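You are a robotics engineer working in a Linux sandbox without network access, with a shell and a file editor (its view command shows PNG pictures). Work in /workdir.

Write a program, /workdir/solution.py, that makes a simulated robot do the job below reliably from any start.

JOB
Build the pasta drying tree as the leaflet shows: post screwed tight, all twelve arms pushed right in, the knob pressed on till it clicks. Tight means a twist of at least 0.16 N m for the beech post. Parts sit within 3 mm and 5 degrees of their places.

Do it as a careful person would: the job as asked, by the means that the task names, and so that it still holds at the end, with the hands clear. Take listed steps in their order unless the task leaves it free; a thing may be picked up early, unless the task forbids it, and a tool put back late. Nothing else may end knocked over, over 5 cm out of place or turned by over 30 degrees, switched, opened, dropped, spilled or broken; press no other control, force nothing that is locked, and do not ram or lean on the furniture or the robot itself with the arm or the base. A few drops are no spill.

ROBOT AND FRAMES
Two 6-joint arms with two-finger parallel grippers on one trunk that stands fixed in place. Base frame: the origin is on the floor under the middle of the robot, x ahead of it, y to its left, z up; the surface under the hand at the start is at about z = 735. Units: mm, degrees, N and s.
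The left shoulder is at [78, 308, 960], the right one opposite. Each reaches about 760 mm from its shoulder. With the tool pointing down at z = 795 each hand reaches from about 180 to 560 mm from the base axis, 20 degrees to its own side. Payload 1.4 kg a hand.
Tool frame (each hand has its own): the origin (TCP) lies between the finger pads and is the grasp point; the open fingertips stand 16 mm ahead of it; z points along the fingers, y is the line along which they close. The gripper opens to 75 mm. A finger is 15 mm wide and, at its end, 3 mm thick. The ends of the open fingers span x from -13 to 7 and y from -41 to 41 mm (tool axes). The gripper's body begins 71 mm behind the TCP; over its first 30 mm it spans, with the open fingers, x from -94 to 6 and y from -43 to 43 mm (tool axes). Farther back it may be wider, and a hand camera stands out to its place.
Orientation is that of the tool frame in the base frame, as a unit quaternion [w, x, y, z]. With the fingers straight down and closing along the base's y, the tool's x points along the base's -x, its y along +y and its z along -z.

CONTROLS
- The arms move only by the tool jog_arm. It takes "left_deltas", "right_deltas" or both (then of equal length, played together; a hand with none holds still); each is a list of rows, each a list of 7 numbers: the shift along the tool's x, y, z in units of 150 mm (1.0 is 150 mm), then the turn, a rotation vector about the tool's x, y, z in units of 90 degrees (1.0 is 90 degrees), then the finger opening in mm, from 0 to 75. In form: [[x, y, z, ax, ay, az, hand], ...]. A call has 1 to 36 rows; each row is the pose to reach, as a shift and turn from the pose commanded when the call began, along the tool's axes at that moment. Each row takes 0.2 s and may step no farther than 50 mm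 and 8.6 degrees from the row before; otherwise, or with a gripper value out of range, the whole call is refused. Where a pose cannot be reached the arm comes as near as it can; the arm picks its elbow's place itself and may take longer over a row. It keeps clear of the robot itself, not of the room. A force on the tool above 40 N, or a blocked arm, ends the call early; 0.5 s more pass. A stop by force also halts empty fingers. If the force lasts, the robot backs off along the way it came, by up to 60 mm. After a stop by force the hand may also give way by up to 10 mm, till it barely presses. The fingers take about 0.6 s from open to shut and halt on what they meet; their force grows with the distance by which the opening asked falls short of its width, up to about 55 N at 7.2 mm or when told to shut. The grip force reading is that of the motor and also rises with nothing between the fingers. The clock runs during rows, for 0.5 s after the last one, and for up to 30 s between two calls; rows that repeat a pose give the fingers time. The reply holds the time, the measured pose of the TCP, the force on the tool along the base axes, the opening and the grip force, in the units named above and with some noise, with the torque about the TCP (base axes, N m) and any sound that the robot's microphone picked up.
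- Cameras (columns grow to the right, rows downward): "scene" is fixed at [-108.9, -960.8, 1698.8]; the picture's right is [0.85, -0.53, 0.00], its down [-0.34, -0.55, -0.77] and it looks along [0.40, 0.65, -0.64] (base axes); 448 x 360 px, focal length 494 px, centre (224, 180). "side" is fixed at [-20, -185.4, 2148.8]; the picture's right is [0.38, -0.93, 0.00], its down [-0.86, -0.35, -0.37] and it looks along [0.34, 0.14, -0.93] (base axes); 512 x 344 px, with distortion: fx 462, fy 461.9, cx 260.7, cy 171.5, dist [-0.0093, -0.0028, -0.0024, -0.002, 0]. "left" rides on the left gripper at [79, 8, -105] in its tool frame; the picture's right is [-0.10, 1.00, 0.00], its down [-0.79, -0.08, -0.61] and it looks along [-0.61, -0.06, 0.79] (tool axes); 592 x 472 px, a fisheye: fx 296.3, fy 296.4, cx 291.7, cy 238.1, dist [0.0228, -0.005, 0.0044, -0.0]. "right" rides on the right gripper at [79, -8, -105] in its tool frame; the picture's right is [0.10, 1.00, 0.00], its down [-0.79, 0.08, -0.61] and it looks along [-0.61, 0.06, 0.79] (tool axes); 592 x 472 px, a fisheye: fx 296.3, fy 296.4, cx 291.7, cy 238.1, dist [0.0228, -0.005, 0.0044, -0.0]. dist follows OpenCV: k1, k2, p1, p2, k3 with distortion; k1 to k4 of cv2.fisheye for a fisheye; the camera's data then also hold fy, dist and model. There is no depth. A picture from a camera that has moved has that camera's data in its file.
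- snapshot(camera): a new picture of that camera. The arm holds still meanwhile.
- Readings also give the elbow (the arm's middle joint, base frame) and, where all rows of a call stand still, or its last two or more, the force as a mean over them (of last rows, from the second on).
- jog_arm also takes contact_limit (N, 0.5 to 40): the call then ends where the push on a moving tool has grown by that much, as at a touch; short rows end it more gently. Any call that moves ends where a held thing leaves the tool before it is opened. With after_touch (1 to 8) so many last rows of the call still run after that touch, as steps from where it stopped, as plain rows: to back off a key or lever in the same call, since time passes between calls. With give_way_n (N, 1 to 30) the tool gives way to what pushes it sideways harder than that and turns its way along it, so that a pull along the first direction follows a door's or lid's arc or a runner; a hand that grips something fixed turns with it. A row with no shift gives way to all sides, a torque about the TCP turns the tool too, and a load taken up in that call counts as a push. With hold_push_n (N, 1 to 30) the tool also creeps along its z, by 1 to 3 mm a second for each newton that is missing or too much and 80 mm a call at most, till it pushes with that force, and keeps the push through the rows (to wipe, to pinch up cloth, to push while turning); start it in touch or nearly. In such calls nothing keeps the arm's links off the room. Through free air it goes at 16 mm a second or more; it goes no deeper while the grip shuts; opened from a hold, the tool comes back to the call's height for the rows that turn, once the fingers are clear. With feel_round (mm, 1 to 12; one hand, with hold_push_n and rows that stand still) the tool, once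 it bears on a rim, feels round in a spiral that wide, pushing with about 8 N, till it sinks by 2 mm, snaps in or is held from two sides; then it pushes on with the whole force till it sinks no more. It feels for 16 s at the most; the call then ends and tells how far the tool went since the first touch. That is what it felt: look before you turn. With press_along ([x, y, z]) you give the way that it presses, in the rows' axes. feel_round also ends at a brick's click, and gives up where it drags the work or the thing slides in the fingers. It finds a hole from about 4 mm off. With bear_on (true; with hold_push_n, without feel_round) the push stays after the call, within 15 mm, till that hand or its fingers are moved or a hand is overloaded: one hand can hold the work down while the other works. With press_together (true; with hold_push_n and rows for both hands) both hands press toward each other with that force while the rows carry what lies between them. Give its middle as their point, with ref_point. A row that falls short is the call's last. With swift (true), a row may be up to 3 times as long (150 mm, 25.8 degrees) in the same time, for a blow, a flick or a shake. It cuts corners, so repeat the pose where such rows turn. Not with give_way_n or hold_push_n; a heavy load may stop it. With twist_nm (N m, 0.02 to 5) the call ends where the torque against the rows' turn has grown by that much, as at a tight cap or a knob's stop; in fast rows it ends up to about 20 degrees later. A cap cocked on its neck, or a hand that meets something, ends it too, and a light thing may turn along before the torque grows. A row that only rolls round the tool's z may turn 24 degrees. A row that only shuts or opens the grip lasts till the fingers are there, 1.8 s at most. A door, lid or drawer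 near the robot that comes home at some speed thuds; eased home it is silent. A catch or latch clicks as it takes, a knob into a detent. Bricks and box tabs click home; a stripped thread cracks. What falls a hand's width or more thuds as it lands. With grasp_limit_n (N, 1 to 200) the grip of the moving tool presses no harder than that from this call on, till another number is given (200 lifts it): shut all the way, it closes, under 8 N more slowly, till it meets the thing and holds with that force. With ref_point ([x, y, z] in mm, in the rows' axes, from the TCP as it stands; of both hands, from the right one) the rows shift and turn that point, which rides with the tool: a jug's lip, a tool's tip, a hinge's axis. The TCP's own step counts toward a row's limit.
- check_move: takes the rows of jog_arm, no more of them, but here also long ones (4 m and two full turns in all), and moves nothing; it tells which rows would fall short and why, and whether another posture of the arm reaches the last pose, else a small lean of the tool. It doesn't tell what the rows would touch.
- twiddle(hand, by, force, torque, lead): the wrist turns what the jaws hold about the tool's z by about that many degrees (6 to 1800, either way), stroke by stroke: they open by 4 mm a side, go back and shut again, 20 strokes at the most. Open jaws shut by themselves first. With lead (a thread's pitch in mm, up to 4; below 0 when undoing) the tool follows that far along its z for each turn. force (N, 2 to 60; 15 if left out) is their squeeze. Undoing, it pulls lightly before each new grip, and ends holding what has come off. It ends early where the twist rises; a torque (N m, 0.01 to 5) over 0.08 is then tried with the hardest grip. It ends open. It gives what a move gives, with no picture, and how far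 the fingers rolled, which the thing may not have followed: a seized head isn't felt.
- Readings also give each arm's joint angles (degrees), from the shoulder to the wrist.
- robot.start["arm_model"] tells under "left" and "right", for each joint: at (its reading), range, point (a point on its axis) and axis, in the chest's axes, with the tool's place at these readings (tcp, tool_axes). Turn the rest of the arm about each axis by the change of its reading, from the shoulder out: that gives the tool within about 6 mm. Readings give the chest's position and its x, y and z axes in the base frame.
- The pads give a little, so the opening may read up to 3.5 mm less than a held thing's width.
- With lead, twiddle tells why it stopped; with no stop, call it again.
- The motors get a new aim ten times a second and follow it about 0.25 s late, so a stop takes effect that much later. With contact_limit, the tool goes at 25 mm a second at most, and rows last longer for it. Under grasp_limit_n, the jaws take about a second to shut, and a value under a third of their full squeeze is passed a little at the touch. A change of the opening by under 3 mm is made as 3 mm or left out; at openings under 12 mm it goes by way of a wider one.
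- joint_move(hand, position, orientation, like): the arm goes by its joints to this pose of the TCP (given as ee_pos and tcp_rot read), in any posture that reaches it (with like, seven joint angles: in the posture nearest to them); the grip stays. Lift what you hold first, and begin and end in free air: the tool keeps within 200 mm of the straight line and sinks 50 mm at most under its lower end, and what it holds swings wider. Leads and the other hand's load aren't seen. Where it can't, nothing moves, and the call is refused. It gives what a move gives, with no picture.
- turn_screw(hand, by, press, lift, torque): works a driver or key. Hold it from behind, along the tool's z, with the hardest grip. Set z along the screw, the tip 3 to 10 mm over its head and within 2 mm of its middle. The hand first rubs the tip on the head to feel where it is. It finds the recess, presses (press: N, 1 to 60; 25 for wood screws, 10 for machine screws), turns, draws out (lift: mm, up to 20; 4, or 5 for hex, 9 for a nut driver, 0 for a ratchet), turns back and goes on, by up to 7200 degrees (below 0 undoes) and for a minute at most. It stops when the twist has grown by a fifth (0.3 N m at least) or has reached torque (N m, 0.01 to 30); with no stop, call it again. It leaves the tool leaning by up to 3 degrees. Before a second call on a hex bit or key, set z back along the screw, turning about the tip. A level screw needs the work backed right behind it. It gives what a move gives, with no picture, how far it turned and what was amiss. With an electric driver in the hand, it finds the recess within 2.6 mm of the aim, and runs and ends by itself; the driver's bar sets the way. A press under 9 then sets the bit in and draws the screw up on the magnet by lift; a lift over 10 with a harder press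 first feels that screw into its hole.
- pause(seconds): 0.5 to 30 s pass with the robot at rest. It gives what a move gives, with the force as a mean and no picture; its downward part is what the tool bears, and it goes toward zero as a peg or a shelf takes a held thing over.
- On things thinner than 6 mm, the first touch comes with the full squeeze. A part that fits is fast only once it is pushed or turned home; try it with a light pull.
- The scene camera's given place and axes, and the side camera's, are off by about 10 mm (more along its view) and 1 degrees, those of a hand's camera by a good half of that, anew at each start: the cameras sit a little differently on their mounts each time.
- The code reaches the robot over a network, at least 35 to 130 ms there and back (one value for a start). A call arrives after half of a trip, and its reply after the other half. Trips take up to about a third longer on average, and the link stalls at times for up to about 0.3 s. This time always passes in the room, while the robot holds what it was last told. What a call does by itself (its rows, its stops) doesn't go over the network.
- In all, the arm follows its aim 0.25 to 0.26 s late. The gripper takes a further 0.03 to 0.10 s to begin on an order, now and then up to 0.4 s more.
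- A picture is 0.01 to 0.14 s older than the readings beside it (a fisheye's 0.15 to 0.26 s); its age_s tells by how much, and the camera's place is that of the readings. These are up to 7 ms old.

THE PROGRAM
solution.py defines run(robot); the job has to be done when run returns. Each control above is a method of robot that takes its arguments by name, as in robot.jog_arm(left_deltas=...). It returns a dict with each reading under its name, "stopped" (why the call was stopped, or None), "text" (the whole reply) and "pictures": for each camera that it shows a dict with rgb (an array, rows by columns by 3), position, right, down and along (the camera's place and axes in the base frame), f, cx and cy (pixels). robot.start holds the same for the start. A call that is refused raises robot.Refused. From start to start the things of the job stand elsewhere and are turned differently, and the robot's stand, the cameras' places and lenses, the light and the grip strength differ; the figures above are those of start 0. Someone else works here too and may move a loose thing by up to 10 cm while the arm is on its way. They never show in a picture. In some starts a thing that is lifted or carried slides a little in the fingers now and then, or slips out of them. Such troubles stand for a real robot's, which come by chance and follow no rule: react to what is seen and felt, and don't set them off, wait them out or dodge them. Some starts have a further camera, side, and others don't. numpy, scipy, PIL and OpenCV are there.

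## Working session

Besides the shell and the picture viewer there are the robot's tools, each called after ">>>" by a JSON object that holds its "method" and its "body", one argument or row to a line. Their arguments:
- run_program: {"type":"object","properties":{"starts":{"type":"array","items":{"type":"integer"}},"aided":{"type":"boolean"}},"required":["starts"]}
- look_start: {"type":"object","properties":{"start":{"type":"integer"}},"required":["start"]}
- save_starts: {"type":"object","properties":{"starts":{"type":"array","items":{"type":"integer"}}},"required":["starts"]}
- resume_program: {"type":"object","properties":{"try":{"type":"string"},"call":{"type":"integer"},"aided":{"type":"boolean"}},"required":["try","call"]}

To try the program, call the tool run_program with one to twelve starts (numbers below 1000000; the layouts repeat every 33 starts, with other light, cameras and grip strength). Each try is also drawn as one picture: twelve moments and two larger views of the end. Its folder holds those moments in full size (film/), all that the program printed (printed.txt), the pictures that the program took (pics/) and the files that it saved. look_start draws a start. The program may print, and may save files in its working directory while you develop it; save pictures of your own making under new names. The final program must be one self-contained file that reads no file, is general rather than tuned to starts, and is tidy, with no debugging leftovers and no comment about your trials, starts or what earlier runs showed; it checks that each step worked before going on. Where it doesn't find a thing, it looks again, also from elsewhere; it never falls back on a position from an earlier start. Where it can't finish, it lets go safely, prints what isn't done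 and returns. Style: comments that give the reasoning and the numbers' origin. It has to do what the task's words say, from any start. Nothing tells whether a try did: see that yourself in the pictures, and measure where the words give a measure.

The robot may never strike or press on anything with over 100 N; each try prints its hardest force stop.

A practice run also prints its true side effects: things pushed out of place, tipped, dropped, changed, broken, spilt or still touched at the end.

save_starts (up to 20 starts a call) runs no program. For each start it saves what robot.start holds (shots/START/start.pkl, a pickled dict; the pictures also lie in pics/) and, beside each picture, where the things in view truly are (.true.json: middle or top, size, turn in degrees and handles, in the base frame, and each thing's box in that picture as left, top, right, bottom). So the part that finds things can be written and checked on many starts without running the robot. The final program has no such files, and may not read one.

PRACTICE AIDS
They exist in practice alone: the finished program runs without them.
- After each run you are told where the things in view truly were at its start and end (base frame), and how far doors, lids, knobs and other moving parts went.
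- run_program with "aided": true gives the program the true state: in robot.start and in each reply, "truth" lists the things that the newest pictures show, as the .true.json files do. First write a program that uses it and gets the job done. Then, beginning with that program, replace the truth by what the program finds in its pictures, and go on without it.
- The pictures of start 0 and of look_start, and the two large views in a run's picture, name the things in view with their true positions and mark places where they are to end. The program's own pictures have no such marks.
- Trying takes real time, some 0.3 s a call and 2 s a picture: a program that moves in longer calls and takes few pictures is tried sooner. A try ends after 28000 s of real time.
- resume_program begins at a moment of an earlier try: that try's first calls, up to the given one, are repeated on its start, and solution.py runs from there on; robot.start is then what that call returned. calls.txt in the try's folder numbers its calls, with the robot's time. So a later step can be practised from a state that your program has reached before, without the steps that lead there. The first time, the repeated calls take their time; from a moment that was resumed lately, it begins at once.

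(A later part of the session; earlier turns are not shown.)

```bash
cd /workdir; cat > vis0.py <<'E'
from geo import *
from scipy.spatial.transform import Rotation as Rot
from scipy.ndimage import map_coordinates, gaussian_filter1d
def rotv(v): return Rot.from_rotvec(v).as_matrix()
def unit(v): v=np.asarray(v,float); return v/np.linalg.norm(v,axis=-1,keepdims=True)
def samp(im,uv):
    uv=np.asarray(uv,np.float32); sh=uv.shape[:-1]; m=uv.reshape(-1,1,2) if len(sh)==1 else uv.reshape(sh[0],-1,2)
    o=cv2.remap(im,m,None,cv2.INTER_LINEAR,borderMode=cv2.BORDER_REPLICATE)
    return o.reshape(sh+im.shape[2:])
def cyl_sil(c,a,r,s,eye):
    P=c+np.outer(s,a); w=eye-c; w=w-a*(w@a); d=np.linalg.norm(w); w/=d; u=np.cross(a,w); out=[];N=[]
    for sg in(1,-1):
        n=w*r/d+sg*u*np.sqrt(1-(r/d)**2); out.append(P+r*n); N.append(np.tile(n,(len(s),1)))
    return np.vstack(out),np.vstack(N),np.tile(a,(2*len(s),1))
def rim_sil(c,a,r,n,eye,inner=0):
    # a: outward end normal; points of the rim that lie on the outline
    u=unit(np.cross(a,[0.3,0.5,0.81])); v=np.cross(a,u); t=np.arange(n)*2*np.pi/n
    rad=np.outer(np.cos(t),u)+np.outer(np.sin(t),v); P=c+r*rad; e=unit(eye-P)
    f1=e@a; f2=(e*rad).sum(1); ok=(f1*f2<0)&(np.abs(f2)>0.25*np.sqrt(1-f1**2))
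    return P[ok],(rad+a)[ok],np.cross(a,rad)[ok]
def normals(c,P,N,T):
    uv=c.proj(P); t=unit(c.proj(P+0.1*T)-uv); n=np.c_[t[:,1],-t[:,0]]
    n*=np.sign(((c.proj(P+0.1*N)-uv)*n).sum(1))[:,None]
    return uv,n
def edges(F,uv,n,rng,thr):
    s=np.arange(-rng-2,rng+2.01,0.5); pr=samp(F,uv[:,None]+s[None,:,None]*n[:,None])
    g=-gaussian_filter1d(pr,1.6,axis=1,order=1)*2
    gg=g*np.exp(-0.5*(s/(rng*1.2))**2); gg[:,:4]=0; gg[:,-4:]=0
    k=gg.argmax(1).clip(1,len(s)-2); i=np.arange(len(uv))
    for _ in range(2): k=(k+(g[i,k+1]>g[i,k])-(g[i,k-1]>g[i,k])*1).clip(1,len(s)-2)
    a,b,cc=g[i,k-1],g[i,k],g[i,k+1]; den=a-2*b+cc
    off=s[k]+0.25*(a-cc)/np.where(den<-1e-6,den,-1e9)
    return off,(b>thr)&(b>=a)&(b>=cc)
E
cat > cal0.py <<'E'
from vis0 import *
import glob,sys,pickle,os
def truth(s):
    th={}
    for f in glob.glob(f'shots/{s%33}/pics/*.true.json'):
        for t in json.load(open(f))['things']: th[(t['name'],tuple(t['centre']))]=t
    return list(th.values())
def dowels(s):
    th=truth(s); dw=[t for t in th if t['name']=='dowel arm']; C=np.array([t['centre'] for t in dw]); o=np.argsort(C[:,1]); out=[]
    for g in(o[:6],o[6:]):
        c=C[g]; m=c.mean(0); d=unit((np.arange(6)-2.5)@(c-m)); a=np.cross(d,[0,0,1.])
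        out+=[(m+38*(k-2.5)*d,a) for k in range(6)]
    return out,np.array([t for t in th if t['name']=='marble foot'][0]['centre'])
def fitcam(im,c,dw,foot,dbg=None):
    f=im.astype(np.float32); R,G,B=f[...,0],f[...,1],f[...,2]
    wood=((R>G*1.05)&(G>B*1.2)&(G>0.62*R)&(R>90)).astype(np.float32); green=((G>R*1.1)&(G>B*1.02)).astype(np.float32)
    white=((f.min(2)>110)&(f.min(2)>0.8*f.max(2))).astype(np.float32)
    ws=cv2.GaussianBlur(wood,(0,0),2); 
    s=np.linspace(-70,70,8); In=np.vstack([p+np.outer(s,a) for p,a in dw]); Out=np.vstack([p+np.outer(s,a)+sg*16*np.cross(a,[0,0,1]) for p,a in dw for sg in(1,-1)]+[p+np.outer([-90,90],a) for p,a in dw]*2)
    R0=c.R.copy(); best=(-1e9,)
    for rx in np.arange(-6,6.1,0.75):
      for ry in np.arange(-6,6.1,0.75):
        for rz in (-4,-2,0,2,4):
            c.R=R0@rotv(np.radians([rx,ry,rz])); sc=samp(ws,c.proj(In)).sum()-0.5*samp(ws,c.proj(Out)).sum()
            if sc>best[0]: best=(sc,c.R)
    c.R=best[1]; bias=np.zeros(2)
    for it,rng in enumerate([8,8,6,4,3,2,2,2]):
        L=[]
        for p,a in dw:
            L.append(cyl_sil(p,a,6,np.linspace(-68,68,18),c.p))
            for sg in(1,-1): L.append(rim_sil(p+sg*74.7*a,sg*a,5.7,16,c.p))
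        nd=sum(len(l[0]) for l in L)
        L.append(rim_sil(np.r_[foot[:2],754.6],np.array([0,0,1.]),74.6,150,c.p))
        P,N,T=[np.vstack(x) for x in zip(*L)]; kind=(np.arange(len(P))>=nd)*1
        uv,n=normals(c,P,N,T); off,ok=edges(R,uv,n,rng,6); e=uv+off[:,None]*n
        ok&=(e>4).all(1)&(e<[588,468]).all(1)&(np.hypot(*(e-[296,236]).T)<315)
        ok&=np.where(kind==0,samp(wood,e-2.5*n),samp(white,e-3*n))>0.5
        ok&=samp(green,e+3*n)>0.5
        P,n,e,kind=P[ok],n[ok],e[ok],kind[ok]
        for k in range(3):
            p0,Rr=c.p.copy(),c.R.copy()
            def res(x):
                c.p=p0+Rr@x[:3]; c.R=Rr@rotv(x[3:6]/200); return ((e-c.proj(P))*n).sum(1)-(bias+x[6:])[kind]
            r=res(np.zeros(8)); J=np.stack([(res(np.eye(8)[i]*0.01)-r)/0.01 for i in range(8)],1)
            w=1/(1+(r/max(0.3,rng/4 if it<5 else 0))**2); H=J.T@(J*w[:,None])+np.diag([.01]*6+[3,3])
            x=-np.linalg.solve(H,J.T@(w*r)); r=res(x); bias+=x[6:]
    if dbg:
        v=cv2.resize(im,None,fx=2,fy=2)
        for q,rr in zip(c.proj(P),r): cv2.circle(v,tuple((q*2+.5).round().astype(int)),1,(0,0,255) if abs(rr)<0.7 else (255,0,0),-1)
        Image.fromarray(v).save(dbg)
    return len(r),np.median(abs(r)),bias,H
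if __name__=='__main__':
  for s in map(int,sys.argv[1:]):
    d=f'runs/005_start{s}'; log=json.load(open(d+'/log.json')); fs=sorted(glob.glob(d+'/pics/*.png'))[4:]; dw,foot=dowels(s); out=[]
    for l,f in zip(log,fs):
        if l['tag']=='foot': continue
        im,c=load(f[:-4]); p0,R0=c.p.copy(),c.R.copy(); n,m,b,H=fitcam(im,c,dw,foot,dbg='v/f_'+os.path.basename(f) if s==0 else None)
        h=l['cam']; q=np.array(l['read'][h+'_joint angles'])[[0,1,3,4,5,6]]
        out.append(dict(h=h,tag=l['tag'],q=q,p0=p0,R0=R0,p=c.p,R=c.R,H=H,n=n,m=m,read=l['read']))
        if s==0: print(h,l['tag'],q,n,round(m,2),b.round(2),(R0.T@(c.p-p0)).round(1),np.degrees(Rot.from_matrix(R0.T@c.R).as_rotvec()).round(2))
    pickle.dump(out,open(f'cal_{s}.pkl','wb'))
E
ls runs/005_start0; time python3 cal0.py 0 | sort -s -k1,1
```

```text
calls.txt
film
film.png
log.json
model.json
pics
printed.txt
solution.py
left cal [-9.7 34.9 80.2 59.8 62.7 -6.4] 221 0.14 [ 0.1  -0.91] [-2.7 -5.   4.1] [-0.19  3.47 -3.99]
left cal [-13.   45.1  78.8  45.8  60.7  38.1] 175 0.15 [0.08 0.  ] [0.8 0.4 5. ] [ 0.52  2.89 -4.43]
left cal [-17.    0.7 128.9   2.3  64.   55.4] 184 0.14 [-0.01  0.  ] [0.3 4.  4.1] [ 0.98  3.44 -4.82]
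left cal [  2.   34.4  61.1  70.8  77.9 -30.5] 334 0.21 [-0.01 -1.15] [-7.1 -5.6  2.5] [-0.03  3.86 -3.88]
left small [  1.5  35.9  58.   72.6  77.9 -31.1] 330 0.22 [-0.02 -1.22] [-8.1 -5.5  2.3] [-0.05  3.81 -3.81]
left small [  2.4  33.6  63.6  69.5  78.1 -30.5] 339 0.24 [-0.04 -1.04] [-5.9 -5.7  2.7] [ 0.18  3.89 -4.03]
left small [  1.9  34.4  61.2  70.7  78.1 -30.7] 337 0.18 [ 0.01 -1.11] [-7.7 -4.9  3.1] [ 0.05  3.8  -3.79]
left cal [  2.2  23.3  91.7  51.   68.1 -29.8] 345 0.25 [-0.09 -0.97] [-5.4 -4.7  3.1] [ 0.3   3.94 -3.87]
left cal [-22.3  34.4  91.1  57.6  45.6 -82.6] 226 0.16 [-0.41  0.36] [-5.8 -1.6  4. ] [ 0.33  3.8  -3.92]
left cal [-22.   36.8  81.9  52.2  71.6  -0.5] 166 0.13 [0.1 0. ] [-1.1 -4.5  4.2] [-0.06  3.3  -4.7 ]
left cal [ -4.5  35.2  77.4  55.3  60.3 -25.6] 340 0.19 [ 0.08 -1.02] [-5.4 -5.3  3.2] [-0.13  3.61 -3.69]
left cal [  3.6  43.8  57.1  73.   88.4 -43.7] 301 0.18 [ 0.1  -1.27] [-8.4 -6.9  3.2] [-0.18  4.19 -4.02]
left small [  3.2  44.7  54.9  74.2  88.4 -44.1] 308 0.16 [ 0.11 -1.1 ] [-9.3 -5.2  4.1] [-0.15  3.97 -3.85]
left small [  4.2  43.   60.   71.4  88.5 -43.6] 305 0.19 [ 0.08 -1.12] [-8.  -6.8  3.8] [-0.03  4.05 -4.07]
left small [  3.6  43.5  57.6  72.7  88.5 -43.8] 307 0.19 [ 0.07 -1.21] [-9.7 -5.3  4. ] [-0.18  4.01 -3.82]
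left cal [-1.6 29.3 86.2 58.7 96.8 64.7] 209 0.1 [0.02 0.  ] [-2.1  1.2  6.5] [ 1.02  3.4  -3.98]
left cal [ 17.9  27.6  92.   36.6 128.6 -34.9] 175 0.14 [0.11 0.  ] [-7.3 -8.7  3.1] [-0.16  3.7  -4.4 ]
left cal [ 8.1 36.5 73.8 61.  90.9  3.9] 186 0.14 [0.09 0.  ] [-1.5 -5.4  4.1] [-0.    3.18 -4.08]
left cal [ 16.7  32.4  94.3  40.8 116.5  48.9] 182 0.18 [-0.15  0.  ] [-1.1 -0.9  6.6] [ 0.66  3.45 -3.99]
left cal [  2.4  21.3 101.8  44.2  80.   58.7] 194 0.13 [-0.04  0.  ] [1.1 2.  5.7] [ 0.74  3.27 -4.08]
right cal [  2.   19.2 122.3  13.7 130.3  11.1] 163 0.24 [-0.19  0.  ] [-7.6 -3.2 -0.6] [-0.57  2.52  1.63]
right cal [  0.7  19.7 105.4  36.8 102.5  56.7] 162 0.14 [-0.22  0.  ] [-7.6  3.3 -3.1] [1.07 2.07 0.81]
right cal [  0.7  16.7 104.   48.1 111.6  97.9] 160 0.15 [-0.27  0.  ] [-6.   4.2 -1.8] [ 1.73  0.71 -0.09]
right cal [-10.8  11.2 126.4   5.2 107.9  54.5] 144 0.16 [-0.14  0.  ] [-6.6  3.3 -3.4] [1.24 1.94 0.97]
right small [-10.   11.4 125.1   6.  108.1  54.8] 146 0.15 [-0.17  0.  ] [-7.5  4.2 -2. ] [1.13 1.76 1.07]
right small [-11.6  11.4 127.1   4.  107.4  53.8] 142 0.14 [-0.18  0.  ] [-6.5  3.3 -3.3] [1.19 1.95 1.04]
right small [-10.8  11.4 126.    4.8 107.6  54.2] 140 0.15 [-0.14  0.  ] [-7.7  4.1 -1.9] [1.13 1.78 1.11]
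right cal [  9.6  15.3 118.2  31.4 113.9  80.3] 138 0.15 [-0.24  0.  ] [-8.5  4.4 -2.9] [1.5  1.66 0.38]
right cal [ -5.6  22.1  91.5  58.4 129.3 107. ] 114 0.12 [-0.23  0.  ] [-6.1  4.1 -0.6] [ 1.9   0.25 -0.3 ]
right cal [ 18.4  13.8 107.1  47.1 126.5  92.4] 169 0.17 [-0.59  0.  ] [-7.4  2.1  0.1] [ 1.36  0.85 -0.05]
right cal [ -0.9  12.3  91.7  71.2 119.3 107.8] 158 0.11 [-0.14  0.  ] [-5.5  3.6 -1.8] [ 1.7   0.33 -0.29]
right cal [ 21.3  34.6  82.7  59.  124.5  27.8] 180 0.16 [-0.54  0.  ] [-7.9 -0.6 -1.6] [0.23 2.37 1.13]
right small [ 21.4  35.4  80.7  59.8 124.5  27.6] 163 0.15 [-0.44  0.  ] [-8.4 -0.9 -1. ] [0.23 2.24 1.19]
right small [ 20.9  33.9  85.4  56.8 124.5  27. ] 176 0.13 [-0.47  0.  ] [-6.9 -1.4 -2.4] [0.08 2.5  1.02]
right small [ 21.1  34.4  83.2  58.1 124.5  27. ] 185 0.15 [-0.43  0.  ] [-8.4 -0.7 -1.6] [0.16 2.36 1.19]
right cal [  0.5   2.8 103.6  53.4 125.8  96.8] 132 0.11 [-0.22  0.  ] [-6.8  2.5 -2.5] [ 1.58  0.75 -0.16]
right cal [-23.9   2.2 111.7  40.2  83.6  43.7] 193 0.13 [-0.06  0.  ] [-13.6   1.1  -5.1] [0.32 3.29 1.88]
right cal [  7.   18.2 115.   35.8  91.5 -58. ] 151 0.12 [-0.   -1.39] [-1.8 -3.9  0.6] [-2.51  0.76  0.03]
right cal [ 13.5  53.5  61.3  68.  123.5 -11.6] 159 0.13 [-0.05  0.  ] [-7.2 -5.1  1.5] [-1.42  2.23  1.49]
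right cal [  6.   32.1  68.1  71.2 115.9  -4.3] 185 0.11 [-0.04  0.  ] [-6.8 -4.2 -0.6] [-1.31  2.49  1.39]
real	0m25.454s
user	0m25.062s
sys	0m0.285s
```

```bash
cd /workdir; (python3 cal0.py 33 66 7 & python3 cal0.py 23 26; wait); cat > cal1.py <<'E'
import pickle,numpy as np,sys
from kin import *
from scipy.optimize import least_squares
np.set_printoptions(linewidth=200,suppress=True)
st=pickle.load(open('shots/0/start.pkl','rb')); K={h:Kin(st['arm_model'][h]) for h in('left','right')}
def grav(k,q):
    p,R,P,A=k.fk(q,True)
    M=[(1.3,(P[1]+P[2])/2,2),(1.0,(P[2]+P[3])/2,3),(0.45,P[3]*.3+P[4]*.7,4),(0.4,P[5],5),(0.7,p+R@[-35,0,-85],6)]
    return np.array([sum(A[i]@np.cross(c-P[i],[0,0,-9.81*m]) for m,c,n in M if i<n) for i in range(6)])/1000
def apply(k,q,dq,p,R):
    p0,R0=k.fk(q); p1,R1=k.fk(q+dq); D=R1@R0.T
    return p1+D@(p-p0),D@R
def fit(D,h,terms,show=False):
    k=K[h]; G=[grav(k,d['q']) for d in D]; Ls=[]
    for d in D:
        C=np.linalg.inv(d['H'])[:6,:6]*0.3**2*4+np.diag([.2**2]*3+[(0.05/57.3*200)**2]*3); Ls.append(np.linalg.cholesky(np.linalg.inv(C)).T)
    def errs(x):
        E=[]
        for i,(d,g) in enumerate(zip(D,G)):
            dq=x[:6].copy()
            if 'g' in terms: dq+=x[12:18]*g
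            if 'b' in terms and i: dq+=x[18:24]*np.sign(d['q']-D[i-1]['q'])
            if 's' in terms: dq+=x[24:30]*(d['q']-[0,25,90,50,90,0])/57.3
            p,R=apply(k,d['q'],dq,d['p0'],d['R0']); p=p+R@x[6:9]; R=R@rotv(np.radians(x[9:12]))
            if 'B' in terms:
                Rb=rotv(np.radians(x[33:36])); p=k.pt[1]+Rb@(p-k.pt[1])+x[30:33]; R=Rb@R
            E.append(np.r_[d['R'].T@(p-d['p']),200*Rot.from_matrix(d['R'].T@R).as_rotvec()])
        return np.array(E)
    sg=np.r_[[3]*6,[4]*3,[.7]*3,[.5]*6,[.5]*6,[1.5]*6,[3]*3,[1]*3]
    s=least_squares(lambda x:np.r_[np.concatenate([L@e for L,e in zip(Ls,errs(x))]),x/sg],np.zeros(36),loss='soft_l1',f_scale=2,max_nfev=8)
    E=errs(s.x); E[:,3:]*=57.3/200
    print(h,f'{terms:5s}','cost',round(s.cost),'rms',np.sqrt(np.median(E**2,0)*2.2).round(2), *([ '\n   off',s.x[:6].round(1),'mount',s.x[6:12].round(1),'g',s.x[12:18].round(2),'\n   b',s.x[18:24].round(2),'s',s.x[24:30].round(2),'B',s.x[30:].round(1)] if show else []))
if __name__=='__main__':
  for s in sys.argv[2:]:
    A=pickle.load(open(f'cal_{s}.pkl','rb')); print('start',s)
    for h in K:
        D=[d for d in A if d['h']==h and d['n']>60 and d['m']<0.4]
        ts=sys.argv[1].split(',')
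        for t in ts: fit(D,h,t,t==ts[-1])
E
time python3 cal1.py o,g,b,s,B,gb,gbs,gbB,gbsB 0 33
```

```text
start 0
left o     cost 272 rms [2.57 2.98 1.25 0.5  0.28 0.3 ]
left g     cost 2787 rms [7.65 1.54 2.71 0.74 3.2  1.77]
left b     cost 333 rms [3.57 3.08 1.36 0.48 0.48 0.26]
left s     cost 292 rms [2.23 2.52 0.87 0.49 0.2  0.32]
left B     cost 407 rms [3.78 3.55 1.65 0.61 0.44 0.32]
left gb    cost 2780 rms [8.08 1.2  2.23 0.74 3.26 1.76]
left gbs   cost 2713 rms [7.99 1.2  2.38 0.72 3.1  1.6 ]
left gbB   cost 2694 rms [9.56 2.18 2.23 0.44 3.18 1.35]
left gbsB  cost 2628 rms [9.56 2.04 2.57 0.47 3.09 1.2 ] 
   off [-0.3  0.  -0.  -0.1 -0.3  1.2] mount [-0.1  0.   0.1 -0.3  0.7 -0.9] g [ 0.    0.14 -0.05 -0.02 -0.08 -0.01] 
   b [-0.03 -0.12  0.01  0.07  0.01 -0.08] s [-0.03 -0.03  0.05 -0.03  0.16 -0.35] B [ 0.  -0.1 -0.  -0.2 -0.   0.4]
right o     cost 177 rms [0.95 0.77 0.88 0.23 0.22 0.25]
right g     cost 170 rms [0.8  0.63 0.84 0.26 0.16 0.25]
right b     cost 139 rms [0.66 1.19 0.48 0.26 0.16 0.24]
right s     cost 172 rms [0.76 0.8  0.94 0.25 0.23 0.25]
right B     cost 118 rms [0.7  0.99 0.63 0.14 0.14 0.1 ]
right gb    cost 512 rms [5.6  2.56 0.51 0.47 0.97 0.52]
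right gbs   cost 274 rms [3.09 1.27 0.67 0.43 0.48 0.25]
right gbB   cost 310 rms [3.21 1.51 1.2  0.63 0.61 0.35]
right gbsB  cost 411 rms [3.88 1.77 0.82 0.42 0.56 0.47] 
   off [-0.3 -0.2  0.1 -0.2 -1.2 -0.9] mount [-0.3  0.1  0.2 -0.2  0.4  0. ] g [ 0.   -0.06  0.12  0.01  0.24 -0.01] 
   b [-0.16 -0.02 -0.05  0.01 -0.01  0.11] s [-0.08  0.24 -0.07 -0.04 -0.38 -0.15] B [-0.1 -0.2 -0.   0.7  0.  -0.3]
start 33
left o     cost 232 rms [2.1  2.63 0.61 0.28 0.18 0.2 ]
left g     cost 1298 rms [6.72 2.38 3.09 0.28 1.29 0.5 ]
left b     cost 564 rms [2.72 5.35 1.94 0.82 0.4  0.37]
left s     cost 353 rms [2.55 3.23 1.09 0.61 0.27 0.27]
left B     cost 661 rms [2.26 5.79 2.16 0.71 0.3  0.38]
left gb    cost 846 rms [4.28 3.93 2.51 0.64 0.65 0.25]
left gbs   cost 3372 rms [8.42 2.72 5.15 0.71 3.59 3.03]
left gbB   cost 881 rms [3.74 2.83 2.63 0.75 0.63 0.27]
left gbsB  cost 2662 rms [9.02 2.12 4.6  0.39 3.09 1.75] 
   off [-0.3 -0.   0.1  0.1 -0.2  0.9] mount [-0.1 -0.  -0.1  0.   0.2 -0.7] g [ 0.   -0.17  0.39  0.05  0.03 -0.01] 
   b [-0.05  0.15 -0.2   0.13 -0.16  0.02] s [ 0.09  0.03 -0.13  0.08 -0.05 -0.22] B [-0.  -0.1  0.  -0.3 -0.   0.3]
right o     cost 202 rms [1.48 1.73 1.32 0.5  0.23 0.29]
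right g     cost 263 rms [1.98 1.99 1.48 0.48 0.39 0.29]
right b     cost 153 rms [0.97 1.8  0.72 0.56 0.25 0.25]
right s     cost 192 rms [0.94 1.97 1.2  0.44 0.22 0.35]
right B     cost 113 rms [1.11 0.78 1.06 0.18 0.2  0.15]
right gb    cost 160 rms [0.9  1.47 0.92 0.45 0.26 0.28]
right gbs   cost 484 rms [4.55 4.23 1.64 0.89 0.95 0.34]
right gbB   cost 628 rms [5.07 6.67 2.11 0.75 0.86 0.49]
right gbsB  cost 305 rms [2.75 3.62 1.01 0.65 0.54 0.16] 
   off [ 0.  -0.2  0.   0.1 -0.8 -0.5] mount [ 0.   0.   0.   0.1  0.8 -0. ] g [ 0.   -0.01  0.04 -0.01  0.2  -0.  ] 
   b [-0.15 -0.   -0.03 -0.08  0.03 -0.01] s [-0.07  0.2  -0.21  0.02 -0.35 -0.2 ] B [-0.  -0.1  0.   0.4 -0.   0. ]
real	0m43.582s
user	0m43.340s
sys	0m0.082s
```

```bash
cd /workdir; cat > cal1.py <<'E'
import pickle,numpy as np,sys,cv2
from kin import Kin,Rot
np.set_printoptions(linewidth=200,suppress=True)
def rotv(v): return cv2.Rodrigues(np.asarray(v,float))[0]
st=pickle.load(open('shots/0/start.pkl','rb')); K={h:Kin(st['arm_model'][h]) for h in('left','right')}
def grav(k,q):
    p,R,P,A=k.fk(q,True)
    M=[(1.3,(P[1]+P[2])/2,2),(1.0,(P[2]+P[3])/2,3),(0.45,P[3]*.3+P[4]*.7,4),(0.4,P[5],5),(0.7,p+R@[-35,0,-85],6)]
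    return np.array([sum(A[i]@np.cross(c-P[i],[0,0,-9.81*m]) for m,c,n in M if i<n) for i in range(6)])/1000
names=dict(o=(6,3.),m=(3,4.),r=(3,.7),g=(6,.5),b=(6,.5),s=(6,1.5),B=(3,3.),A=(3,1.5),G=(6,.5),T=(3,3.),h=(12,.5),W=(3,1.))
def fit(D,h,terms,show=False):
    k=K[h]; G=[grav(k,d['q']) for d in D]; Ls=[]; F=[k.fk(d['q'],True) for d in D]
    for d in D:
        C=np.linalg.inv(d['H'])[:6,:6]*0.3**2*4+np.diag([.2**2]*3+[(0.05/57.3*200)**2]*3); Ls.append(np.linalg.cholesky(np.linalg.inv(C)).T)
    terms='omr'+terms.replace('o',''); sl={}; n=0; sg=[]
    for t in terms: sl[t]=slice(n,n+names[t][0]); n+=names[t][0]; sg+=[names[t][1]]*names[t][0]
    sg=np.array(sg)
    def errs(x):
        E=[]; X={t:x[s] for t,s in sl.items()}
        for i,(d,g,f) in enumerate(zip(D,G,F)):
            dq=X['o'].copy(); p,R=d['p0'],d['R0']
            if 'g' in X: dq+=X['g']*g
            if 'G' in X: dq+=X['G']*np.tanh(g/0.1)
            if 'b' in X and i: dq+=X['b']*np.sign(d['q']-D[i-1]['q'])
            if 's' in X: dq+=X['s']*(d['q']-[0,25,90,50,90,0])/57.3
            if 'h' in X: dq+=X['h'][:6]*np.sin(np.radians(d['q']))+X['h'][6:]*np.cos(np.radians(d['q']))
            p=p+R@X['m']; R=R@rotv(np.radians(X['r']))
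            if 'T' in X:
                Q=rotv(f[1]@np.radians(X['T'])); p=f[0]+Q@(p-f[0]); R=Q@R
            for j in range(5,-1,-1):
                Q=rotv(f[3][j]*np.radians(dq[j])); p=f[2][j]+Q@(p-f[2][j]); R=Q@R
            if 'A' in X:
                Q=rotv(np.radians(X['A'])); p=k.pt[1]+Q@(p-k.pt[1]); R=Q@R
            if 'B' in X: p=p+X['B']
            E.append(np.r_[d['R'].T@(p-d['p']),200*cv2.Rodrigues(d['R'].T@R)[0].ravel()])
        return np.array(E)
    f=lambda x:np.concatenate([L@e for L,e in zip(Ls,errs(x))])
    x=np.zeros(n)
    for it in range(6):
        r=f(x)
        if it<3: J=np.stack([(f(x+1e-3*e)-r)/1e-3 for e in np.eye(n)],1)
        w=1/(1+(r/3)**2) if it>1 else np.ones_like(r)
        x-=np.linalg.solve(J.T@(J*w[:,None])+np.diag(sg**-2.),J.T@(w*r)+x/sg**2)
    r=f(x); cost=(9*np.log(1+(r/3)**2)).sum()+((x/sg)**2).sum()
    E=errs(x); E[:,3:]*=57.3/200
    if show: print(h,terms,round(cost),np.sqrt(np.median(E**2,0)*2.2).round(2),' '.join(f'{t}{x[s].round(2)}' for t,s in sl.items()))
    return cost
if __name__=='__main__':
  ts=sys.argv[1].split(','); tot=np.zeros(len(ts))
  for s in sys.argv[2:]:
    A=pickle.load(open(f'cal_{s}.pkl','rb'))
    for h in K:
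        D=[d for d in A if d['h']==h and d['n']>60 and d['m']<0.4]
        c=[round(fit(D,h,t,len(ts)==1)) for t in ts]; tot+=c
        if len(ts)>1: print(s,h,len(D),dict(zip(ts,c)))
  print(tot)
E
time python3 cal1.py o,g,G,b,s,h,B,A,AB,gb,gbs,gbAB,gbsAB 0 33 66 7 26
```

```text
0 left 20 {'o': 478, 'g': 459, 'G': 461, 'b': 402, 's': 446, 'h': 439, 'B': 388, 'A': 461, 'AB': 371, 'gb': 396, 'gbs': 350, 'gbAB': 252, 'gbsAB': 227}
0 right 20 {'o': 337, 'g': 327, 'G': 312, 'b': 265, 's': 326, 'h': 322, 'B': 291, 'A': 221, 'AB': 210, 'gb': 246, 'gbs': 225, 'gbAB': 148, 'gbsAB': 120}
33 left 20 {'o': 395, 'g': 373, 'G': 382, 'b': 316, 's': 377, 'h': 369, 'B': 361, 'A': 385, 'AB': 345, 'gb': 305, 'gbs': 279, 'gbAB': 219, 'gbsAB': 201}
33 right 20 {'o': 375, 'g': 369, 'G': 347, 'b': 287, 's': 360, 'h': 359, 'B': 291, 'A': 255, 'AB': 219, 'gb': 277, 'gbs': 249, 'gbAB': 126, 'gbsAB': 95}
66 left 20 {'o': 434, 'g': 418, 'G': 428, 'b': 355, 's': 421, 'h': 409, 'B': 377, 'A': 412, 'AB': 353, 'gb': 350, 'gbs': 302, 'gbAB': 231, 'gbsAB': 203}
66 right 20 {'o': 413, 'g': 393, 'G': 379, 'b': 324, 's': 382, 'h': 381, 'B': 314, 'A': 255, 'AB': 230, 'gb': 301, 'gbs': 271, 'gbAB': 150, 'gbsAB': 117}
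7 left 20 {'o': 621, 'g': 592, 'G': 587, 'b': 507, 's': 582, 'h': 567, 'B': 537, 'A': 574, 'AB': 528, 'gb': 492, 'gbs': 478, 'gbAB': 386, 'gbsAB': 363}
7 right 20 {'o': 273, 'g': 234, 'G': 211, 'b': 210, 's': 247, 'h': 235, 'B': 257, 'A': 265, 'AB': 246, 'gb': 163, 'gbs': 148, 'gbAB': 116, 'gbsAB': 111}
26 left 20 {'o': 502, 'g': 362, 'G': 436, 'b': 427, 's': 418, 'h': 400, 'B': 251, 'A': 466, 'AB': 241, 'gb': 341, 'gbs': 250, 'gbAB': 146, 'gbsAB': 131}
26 right 20 {'o': 430, 'g': 403, 'G': 383, 'b': 364, 's': 402, 'h': 382, 'B': 422, 'A': 385, 'AB': 347, 'gb': 346, 'gbs': 320, 'gbAB': 198, 'gbsAB': 189}
[4258. 3930. 3926. 3457. 3961. 3863. 3489. 3679. 3090. 3217. 2872. 1972. 1757.]
real	0m17.123s
user	0m17.192s
sys	0m0.032s
```

```bash
cd /workdir; python3 cal1.py gbAB 0 33 66 7 23 26; python3 cal1.py gbAB,gbABG,gbABh,gbABT,gbABs,bAB,gAB 0 33 66 7 23 26 | tail -1
```

```text
left omrgbAB 252 [0.89 1.44 0.63 0.22 0.11 0.16] o[-0.45  1.35 -1.42  0.15 -0.25  4.88] m[ 4.55 -1.31  7.72] r[ 0.56  0.67 -0.04] g[ 0.   -0.01  0.19  0.27  0.87 -0.12] b[-0.1  -0.03 -0.02 -0.05 -0.08 -0.04] A[-0.07 -1.59 -0.25] B[-5.62  2.06 -3.86]
right omrgbAB 148 [0.82 0.78 0.54 0.16 0.13 0.16] o[-0.45  0.26  0.4  -0.42 -2.22 -1.15] m[-2.79 -0.39  0.34] r[-0.55  0.32  0.34] g[ 0.    0.04  0.01  0.25  0.26 -0.31] b[-0.09 -0.03 -0.   -0.01 -0.    0.01] A[ 0.2  -1.16 -0.  ] B[-1.53 -1.85 -0.19]
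left omrgbAB 219 [0.65 1.5  0.76 0.29 0.11 0.12] o[-0.44  1.76 -1.31  0.2  -0.19  4.31] m[-1.67 -1.56 -8.14] r[0.53 0.26 0.06] g[ 0.   -0.01  0.11  0.4   1.   -0.  ] b[-0.1  -0.04 -0.02 -0.03 -0.05 -0.03] A[-0.   -1.56 -0.15] B[-4.15  1.49 -1.38]
right omrgbAB 126 [0.77 0.52 0.67 0.14 0.19 0.08] o[-0.49  0.44  0.1  -0.23 -2.05 -1.29] m[ 3.89 -1.7  -1.5 ] r[-0.45  0.27 -0.32] g[ 0.    0.03  0.01  0.32  0.75 -0.28] b[-0.09 -0.03 -0.03 -0.02  0.03  0.01] A[ 0.3  -1.26  0.14] B[-1.63 -3.67 -0.25]
left omrgbAB 231 [0.46 1.05 0.56 0.21 0.13 0.14] o[-0.46  1.97 -1.03  0.15 -0.25  4.26] m[-2.39 -2.31 15.63] r[0.66 0.56 0.33] g[ 0.   -0.01  0.03  0.44  0.9  -0.1 ] b[-0.1  -0.04 -0.01 -0.04 -0.02 -0.03] A[ 0.   -1.61 -0.27] B[-4.71  2.82 -1.79]
right omrgbAB 150 [0.8  0.89 0.55 0.16 0.15 0.17] o[-0.55  0.42  0.36 -0.42 -2.25 -1.28] m[-4.97  1.67 -2.92] r[0.77 0.03 0.3 ] g[ 0.    0.02  0.01  0.27  0.4  -0.42] b[-0.1  -0.04 -0.02 -0.01  0.02 -0.  ] A[ 0.24 -1.21  0.09] B[-0.77 -3.02  0.11]
left omrgbAB 386 [1.07 0.69 0.59 0.11 0.24 0.18] o[ 0.78  0.86 -0.42 -0.18  2.12 -5.06] m[ 1.37  4.14 -7.83] r[-0.49  0.03  0.37] g[ 0.    0.02  0.11  0.4   0.79 -0.05] b[-0.13 -0.02 -0.02 -0.02 -0.05 -0.05] A[ 0.03 -1.16  0.1 ] B[-0.81 -4.06 -0.11]
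right omrgbAB 116 [0.3  0.6  0.16 0.17 0.07 0.08] o[-0.47  0.57 -0.54 -1.29 -1.6  -0.42] m[5.81 6.16 1.14] r[-0.16  0.17 -0.32] g[ 0.    0.02  0.18  0.31  0.61 -0.24] b[-0.11 -0.04 -0.02 -0.01 -0.05 -0.02] A[-0.1  -0.84 -0.25] B[-2.97  0.66  1.56]
left omrgbAB 269 [1.61 2.07 1.15 0.54 0.24 0.15] o[-0.08  1.11 -0.43 -4.02  1.03  0.15] m[4.82 4.05 0.04] r[ 0.63  0.11 -0.24] g[ 0.    0.    0.08  0.07  0.82 -0.06] b[-0.13 -0.03 -0.04 -0.03 -0.03 -0.03] A[ 0.11 -1.15 -0.7 ] B[-17.28   1.75   2.09]
right omrgbAB 185 [3.2  1.65 0.45 0.23 0.58 0.39] o[ 0.35  0.36  1.97 -0.79 -0.29 -5.07] m[ -4.58   2.67 -14.33] r[0.44 0.25 0.34] g[ 0.    0.04 -0.18  0.49  0.46 -0.21] b[-0.08 -0.02  0.03  0.02 -0.    0.02] A[-0.1  -1.71 -0.02] B[-1.46  0.8  -3.88]
left omrgbAB 146 [1.16 0.7  0.56 0.14 0.24 0.14] o[-0.14 -0.88  0.47 -2.72  1.02  3.12] m[ 3.4  -1.95 -5.64] r[ 0.07  0.35 -0.16] g[ 0.    0.09  0.05  0.44  0.61 -0.23] b[-0.05 -0.05 -0.04 -0.04 -0.09  0.04] A[-0.18 -0.58 -0.2 ] B[-7.38 -0.17 -1.47]
right omrgbAB 198 [0.68 0.93 0.67 0.22 0.27 0.09] o[-0.26  1.58 -1.07 -0.58 -1.02  1.73] m[-1.85 -5.38 -4.05] r[0.02 0.43 0.7 ] g[ 0.   -0.01  0.12  0.46  0.96 -0.22] b[-0.11  0.01  0.01  0.02 -0.06 -0.01] A[-0.49 -1.44 -0.03] B[-4.66 -1.96  0.4 ]
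[2426.]
[2426. 2229. 2033. 2405. 2138. 2787. 3213.]
```

```bash
cd /workdir; python3 - <<'E'
s=open('lib0.py').read()
s=s.replace("def note(s,r): s.last","def note(s,r):\n        open('replies.txt','a').write(r['text']+'\\n----\\n'); s.last").replace("if k!='pictures'}); return r","if k!='pictures'}); return r")
open('lib0.py','w').write(s)
E
cat lib0.py > solution.py; cat >> solution.py <<'E'
def run(robot):
    g=Rig(robot); out=[]
    def jm(h,p,R):
        q=Rot.from_matrix(R).as_quat()
        try: g.note(robot.joint_move(hand=h,position=[float(a) for a in p],orientation=[q[3],q[0],q[1],q[2]])); g.cmd[h]=(np.array(p,float),R)
        except robot.Refused as e: print('refused',h,p,e)
    jm('left',[400,170,900],ori(0,0))
    jm('right',[400,-20,1020],ori(80,50))
    g.go(g.cmd,hold=1); g.snap('right'); g.snap('left')
    g.go(g.cmd,grip={'left':12},hold=1); g.snap('right'); g.snap('left')
    jm('right',[400,0,1000],ori(80,75))
    g.go(g.cmd,hold=1); g.snap('right')
    jm('left',[400,170,900],ori(-90,0))
    g.go(g.cmd,hold=1); g.snap('right')
    jm('left',[400,300,900],ori(0,0))
    for R,p in ((ori(0,0),[480,-180,760]),(ori(0,40),[520,-180,760]),(ori(70,35),[480,-180,760]),(ori(-30,35,40),[480,-180,760])):
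        jm('right',np.array(p)+[0,0,50],R)
        for dz in (0,-15,-25,-35):
            r=g.go({'right':(np.array(p)+[0,0,dz],R)},grip={'right':0},step=15,hold=3)
            out.append(dict(cmd=[g.cmd['right'][0].tolist(),g.cmd['right'][1].tolist()],r={k:v for k,v in r.items() if k.startswith('right')}))
        g.go({'right':(np.array(p)+[0,0,50],R)})
    json.dump(out,open('stiff.json','w'))
    r=g.go({'right':(np.array([480,-180,1150.]),ori(0,0))}); print({k:v for k,v in r.items() if not k.startswith('left') and k not in('text','truth')})
    r=g.go({'right':g.cmd['right']},hold=1); print(r['right_ee_pos'])
E
```

```text
(no output)
```

>>> {"method": "run_program", "body": {
  "starts": [0]
}}

```text
start 0: the program ran to its end; ended at 48 s after 41 calls; force stops 6, the hardest at 46 N; side effects: none; picture: runs/006_start0/film.png
truly, at the start (base frame, mm): marble foot middle [317.0, -64.0, 752.0], turned 160.0 degrees; dowel arm middle [607.0, 360.0, 757.0], turned -27.0 degrees; dowel arm middle [590.0, 326.0, 757.0], turned -27.0 degrees; dowel arm middle [573.0, 292.0, 757.0], turned -27.0 degrees; dowel arm middle [556.0, 258.0, 757.0], turned -27.0 degrees; dowel arm middle [539.0, 224.0, 757.0], turned -27.0 degrees; dowel arm middle [522.0, 190.0, 757.0], turned -27.0 degrees; dowel arm middle [458.0, -308.0, 757.0], turned -3.0 degrees; dowel arm middle [456.0, -346.0, 757.0], turned -3.0 degrees; dowel arm middle [455.0, -384.0, 757.0], turned -3.0 degrees; dowel arm middle [453.0, -422.0, 757.0], turned -3.0 degrees; dowel arm middle [451.0, -460.0, 757.0], turned -3.0 degrees; dowel arm middle [449.0, -498.0, 757.0], turned -3.0 degrees; beech post middle [346.0, 97.0, 766.0], turned -48.0 degrees; red top knob middle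 [336.0, -198.0, 751.0], turned -110.0 degrees; arm holder middle [454.0, -403.0, 746.0], turned -93.0 degrees
truly, at the end (base frame, mm): marble foot middle [317.0, -64.0, 752.0], turned 160.0 degrees; dowel arm middle [607.0, 360.0, 757.0], turned -27.0 degrees; dowel arm middle [590.0, 326.0, 757.0], turned -27.0 degrees; dowel arm middle [573.0, 292.0, 757.0], turned -27.0 degrees; dowel arm middle [556.0, 258.0, 757.0], turned -27.0 degrees; dowel arm middle [539.0, 224.0, 757.0], turned -27.0 degrees; dowel arm middle [522.0, 190.0, 757.0], turned -27.0 degrees; dowel arm middle [458.0, -308.0, 757.0], turned -3.0 degrees; dowel arm middle [456.0, -346.0, 757.0], turned -3.0 degrees; dowel arm middle [455.0, -384.0, 757.0], turned -3.0 degrees; dowel arm middle [453.0, -422.0, 757.0], turned -3.0 degrees; dowel arm middle [451.0, -460.0, 757.0], turned -3.0 degrees; dowel arm middle [449.0, -498.0, 757.0], turned -3.0 degrees; beech post middle [346.0, 97.0, 766.0], turned -48.0 degrees; red top knob middle [336.0, -198.0, 751.0], turned -110.0 degrees; arm holder middle [565.0, 275.0, 746.0], turned -117.0 degrees
STOP stopped in row 3 (right hand): the force on the tool passed its limit at 46 N (the readings are from after the stop); the commanded pose is now the measured one
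STOP stopped in row 3 (right hand): the force on the tool passed its limit at 45 N (the readings are from after the stop); the commanded pose is now the measured one
STOP stopped in row 3 (right hand): the force on the tool passed its limit at 44 N (the readings are from after the stop); the commanded pose is now the measured one
STOP stopped in row 3 (right hand): the force on the tool passed its limit at 40 N (the readings are from after the stop); the commanded pose is now the measured one
STOP stopped in row 3 (right hand): the force on the tool passed its limit at 43 N (the readings are from after the stop); the commanded pose is now the measured one
STOP stopped in row 3 (right hand): the force on the tool passed its limit at 44 N (the readings are from after the stop); the commanded pose is now the measured one
{'stopped': None, 'time_s': 47.0, 'right_ee_pos': [478.4, -181.0, 1026.1], 'right_tcp_rot': [0.118, 0.216, 0.969, 0.011], 'right_force': [-3.1, -0.4, -2.4], 'right_wrist_torque': [-0.05, -0.04, 0.01], 'right_gripper_width': 0.0, 'right_grasp_force': 0.1, 'right_joint angles': [14.2, 38.9, 0.0, 40.5, 88.0, 94.9, 38.8], 'right_elbow': [240.1, -254.9, 1165.9], 'right hand out of reach, approached as far as the arm can': 'row 7 (row 7: joint 4 at its end (1 is at the shoulder); short by 22.0 mm and 5.0 degrees)', "right joints allow a turn about the tool's z of": [80.0, 0.0], 'chest position': [-0.0, -0.1, 960.0], 'chest axes': [[1.0, 0.0, 0.0], [0.0, 1.0, 0.0], [0.0, 0.0, 1.0]], 'stops so far': '6, the hardest at 46 N', 'pictures': {}}
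[478.5, -181.0, 1026.1]
```

```bash
cd /workdir; python3 mont.py v/a.png 3 1 $(ls runs/006_start0/pics/*.png | grep -v 000_); cat > stiff.py <<'E'
from cal1 import *
import json
k=K['right']
for o in json.load(open('runs/006_start0/stiff.json')):
    r=o['r']; q=np.array(r['right_joint angles'])[[0,1,3,4,5,6]]; qc,e=k.ik(np.array(o['cmd'][0]),np.array(o['cmd'][1]),q)
    p,R,P,A=k.fk(q,True); F=np.array(r.get('right_mean force',r['right_force'])); M=np.array(r['right_wrist_torque'])
    tau=np.cross(A,p-P)@F/1000+A@M
    print(np.round(p-o['cmd'][0],1),round(p[2],1),F.round(1),M,'dq',(q-qc).round(2),'tau',tau.round(2))
E
python3 stiff.py
```

```text
[-0.1 -0.4  1.4] 761.4 [-0.9 -0.4  1.1] [-0.01  0.01  0.  ] dq [-0.1  -0.3   0.24 -0.04 -0.2  -0.2 ] tau [-0.06 -0.25  0.13  0.29  0.02 -0.02]
[0.2 0.5 4.5] 749.5 [-3.2 -1.   7.6] [ 0.   -0.09  0.  ] dq [ 0.   -0.41 -0.29  0.69 -0.2  -0.2 ] tau [-0.01 -2.53 -0.35  1.05 -0.04 -0.04]
[-0.3  0.4 12.8] 747.8 [-2.  -1.3 19.6] [-0.02 -0.24  0.02] dq [ 0.   -1.05 -1.    2.44 -0.2  -0.2 ] tau [-0.27 -7.88 -3.09  1.18 -0.02 -0.07]
[-3.2 -0.3 19.2] 744.2 [-0.4 -1.2 29.4] [ 0.   -0.28 -0.04] dq [-0.1  -1.45 -1.61  4.45 -0.5  -0.3 ] tau [ -0.47 -12.28  -5.39   1.31  -0.12  -0.01]
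[-0.4  1.6  0.5] 760.5 [-0.1 -0.6  1.3] [0.   0.05 0.01] dq [ 0.17 -0.08 -0.01  0.09 -0.08  0.03] tau [-0.24 -0.5  -0.21 -0.04  0.09 -0.03]
[-0.8 -0.5  4.2] 749.2 [-10.9  -2.   17.1] [0.05 0.08 0.03] dq [ 0.07 -0.78  0.01  0.97  0.22 -0.17] tau [ 0.42 -5.38 -0.21  0.44  0.16 -0.08]
[0.3 0.1 0.1] 750.7 [-22.7  -4.7  38.3] [ 0.02  0.02 -0.03] dq [ 0.02  0.04 -0.09  0.04  0.09  0.08] tau [  0.52 -12.58  -1.29   0.49   0.68  -0.19]
[0.4 0.6 0.5] 751.2 [-4.6 -1.1  8.1] [-0.02  0.05  0.  ] dq [ 0.09 -0.   -0.15  0.15  0.13  0.09] tau [ 0.04 -2.65 -0.29  0.12  0.18 -0.07]
[-0.9 -0.6  1.2] 761.2 [ 0.2 -0.4  1.1] [-0.02  0.03  0.02] dq [ 0.08 -0.41  0.35 -0.03  0.37  0.18] tau [-0.18 -0.45 -0.28 -0.05  0.03 -0.02]
[-1.8 -0.2  3.1] 748.1 [-2.  -1.5  6.9] [-0.03 -0.01  0.01] dq [-0.12 -0.64  0.34  0.41 -0.33  0.18] tau [-0.39 -2.4  -0.74  0.14 -0.17  0.04]
[-2.5  0.4 11. ] 746.0 [-8.6 -8.7 26.8] [ 0.02 -0.05  0.11] dq [-0.42 -1.68  0.15  1.84 -1.33  0.48] tau [-2.5  -8.94 -2.23  0.85 -0.46  0.13]
[ 0.5 -0.   0.3] 747.5 [-12.6 -13.   37.5] [-0.01 -0.01  0.01] dq [-0.01  0.01 -0.13  0.12  0.01 -0.1 ] tau [ -3.93 -12.4   -2.87   1.43  -0.59   0.36]
[-0.3  0.6  1.4] 761.4 [-0.   0.   1.5] [-0.03  0.06  0.01] dq [-0.04 -0.19 -0.34  0.76 -0.34 -0.36] tau [ 0.02 -0.56 -0.32 -0.07  0.04 -0.02]
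[ 0.5 -0.1  0.7] 753.2 [-13.3  -1.3  30.4] [0.02 0.03 0.02] dq [-0.07 -0.12  0.09 -0.19 -0.09 -0.18] tau [ 1.09 -9.92 -2.35  0.05  0.49 -0.04]
[-0.3 -0.2  0. ] 752.1 [-0.6  2.7  4.7] [-0.03  0.04 -0.04] dq [-0.06 -0.06  0.08 -0.04 -0.12 -0.1 ] tau [ 1.16 -1.98 -1.31 -0.48 -0.28  0.11]
[0.5 0.2 0.3] 752.4 [-1.1  1.   5.9] [0.01 0.03 0.01] dq [ 0.   -0.   -0.05 -0.06  0.02 -0.05] tau [ 0.56 -2.28 -1.2  -0.38 -0.03  0.06]
```

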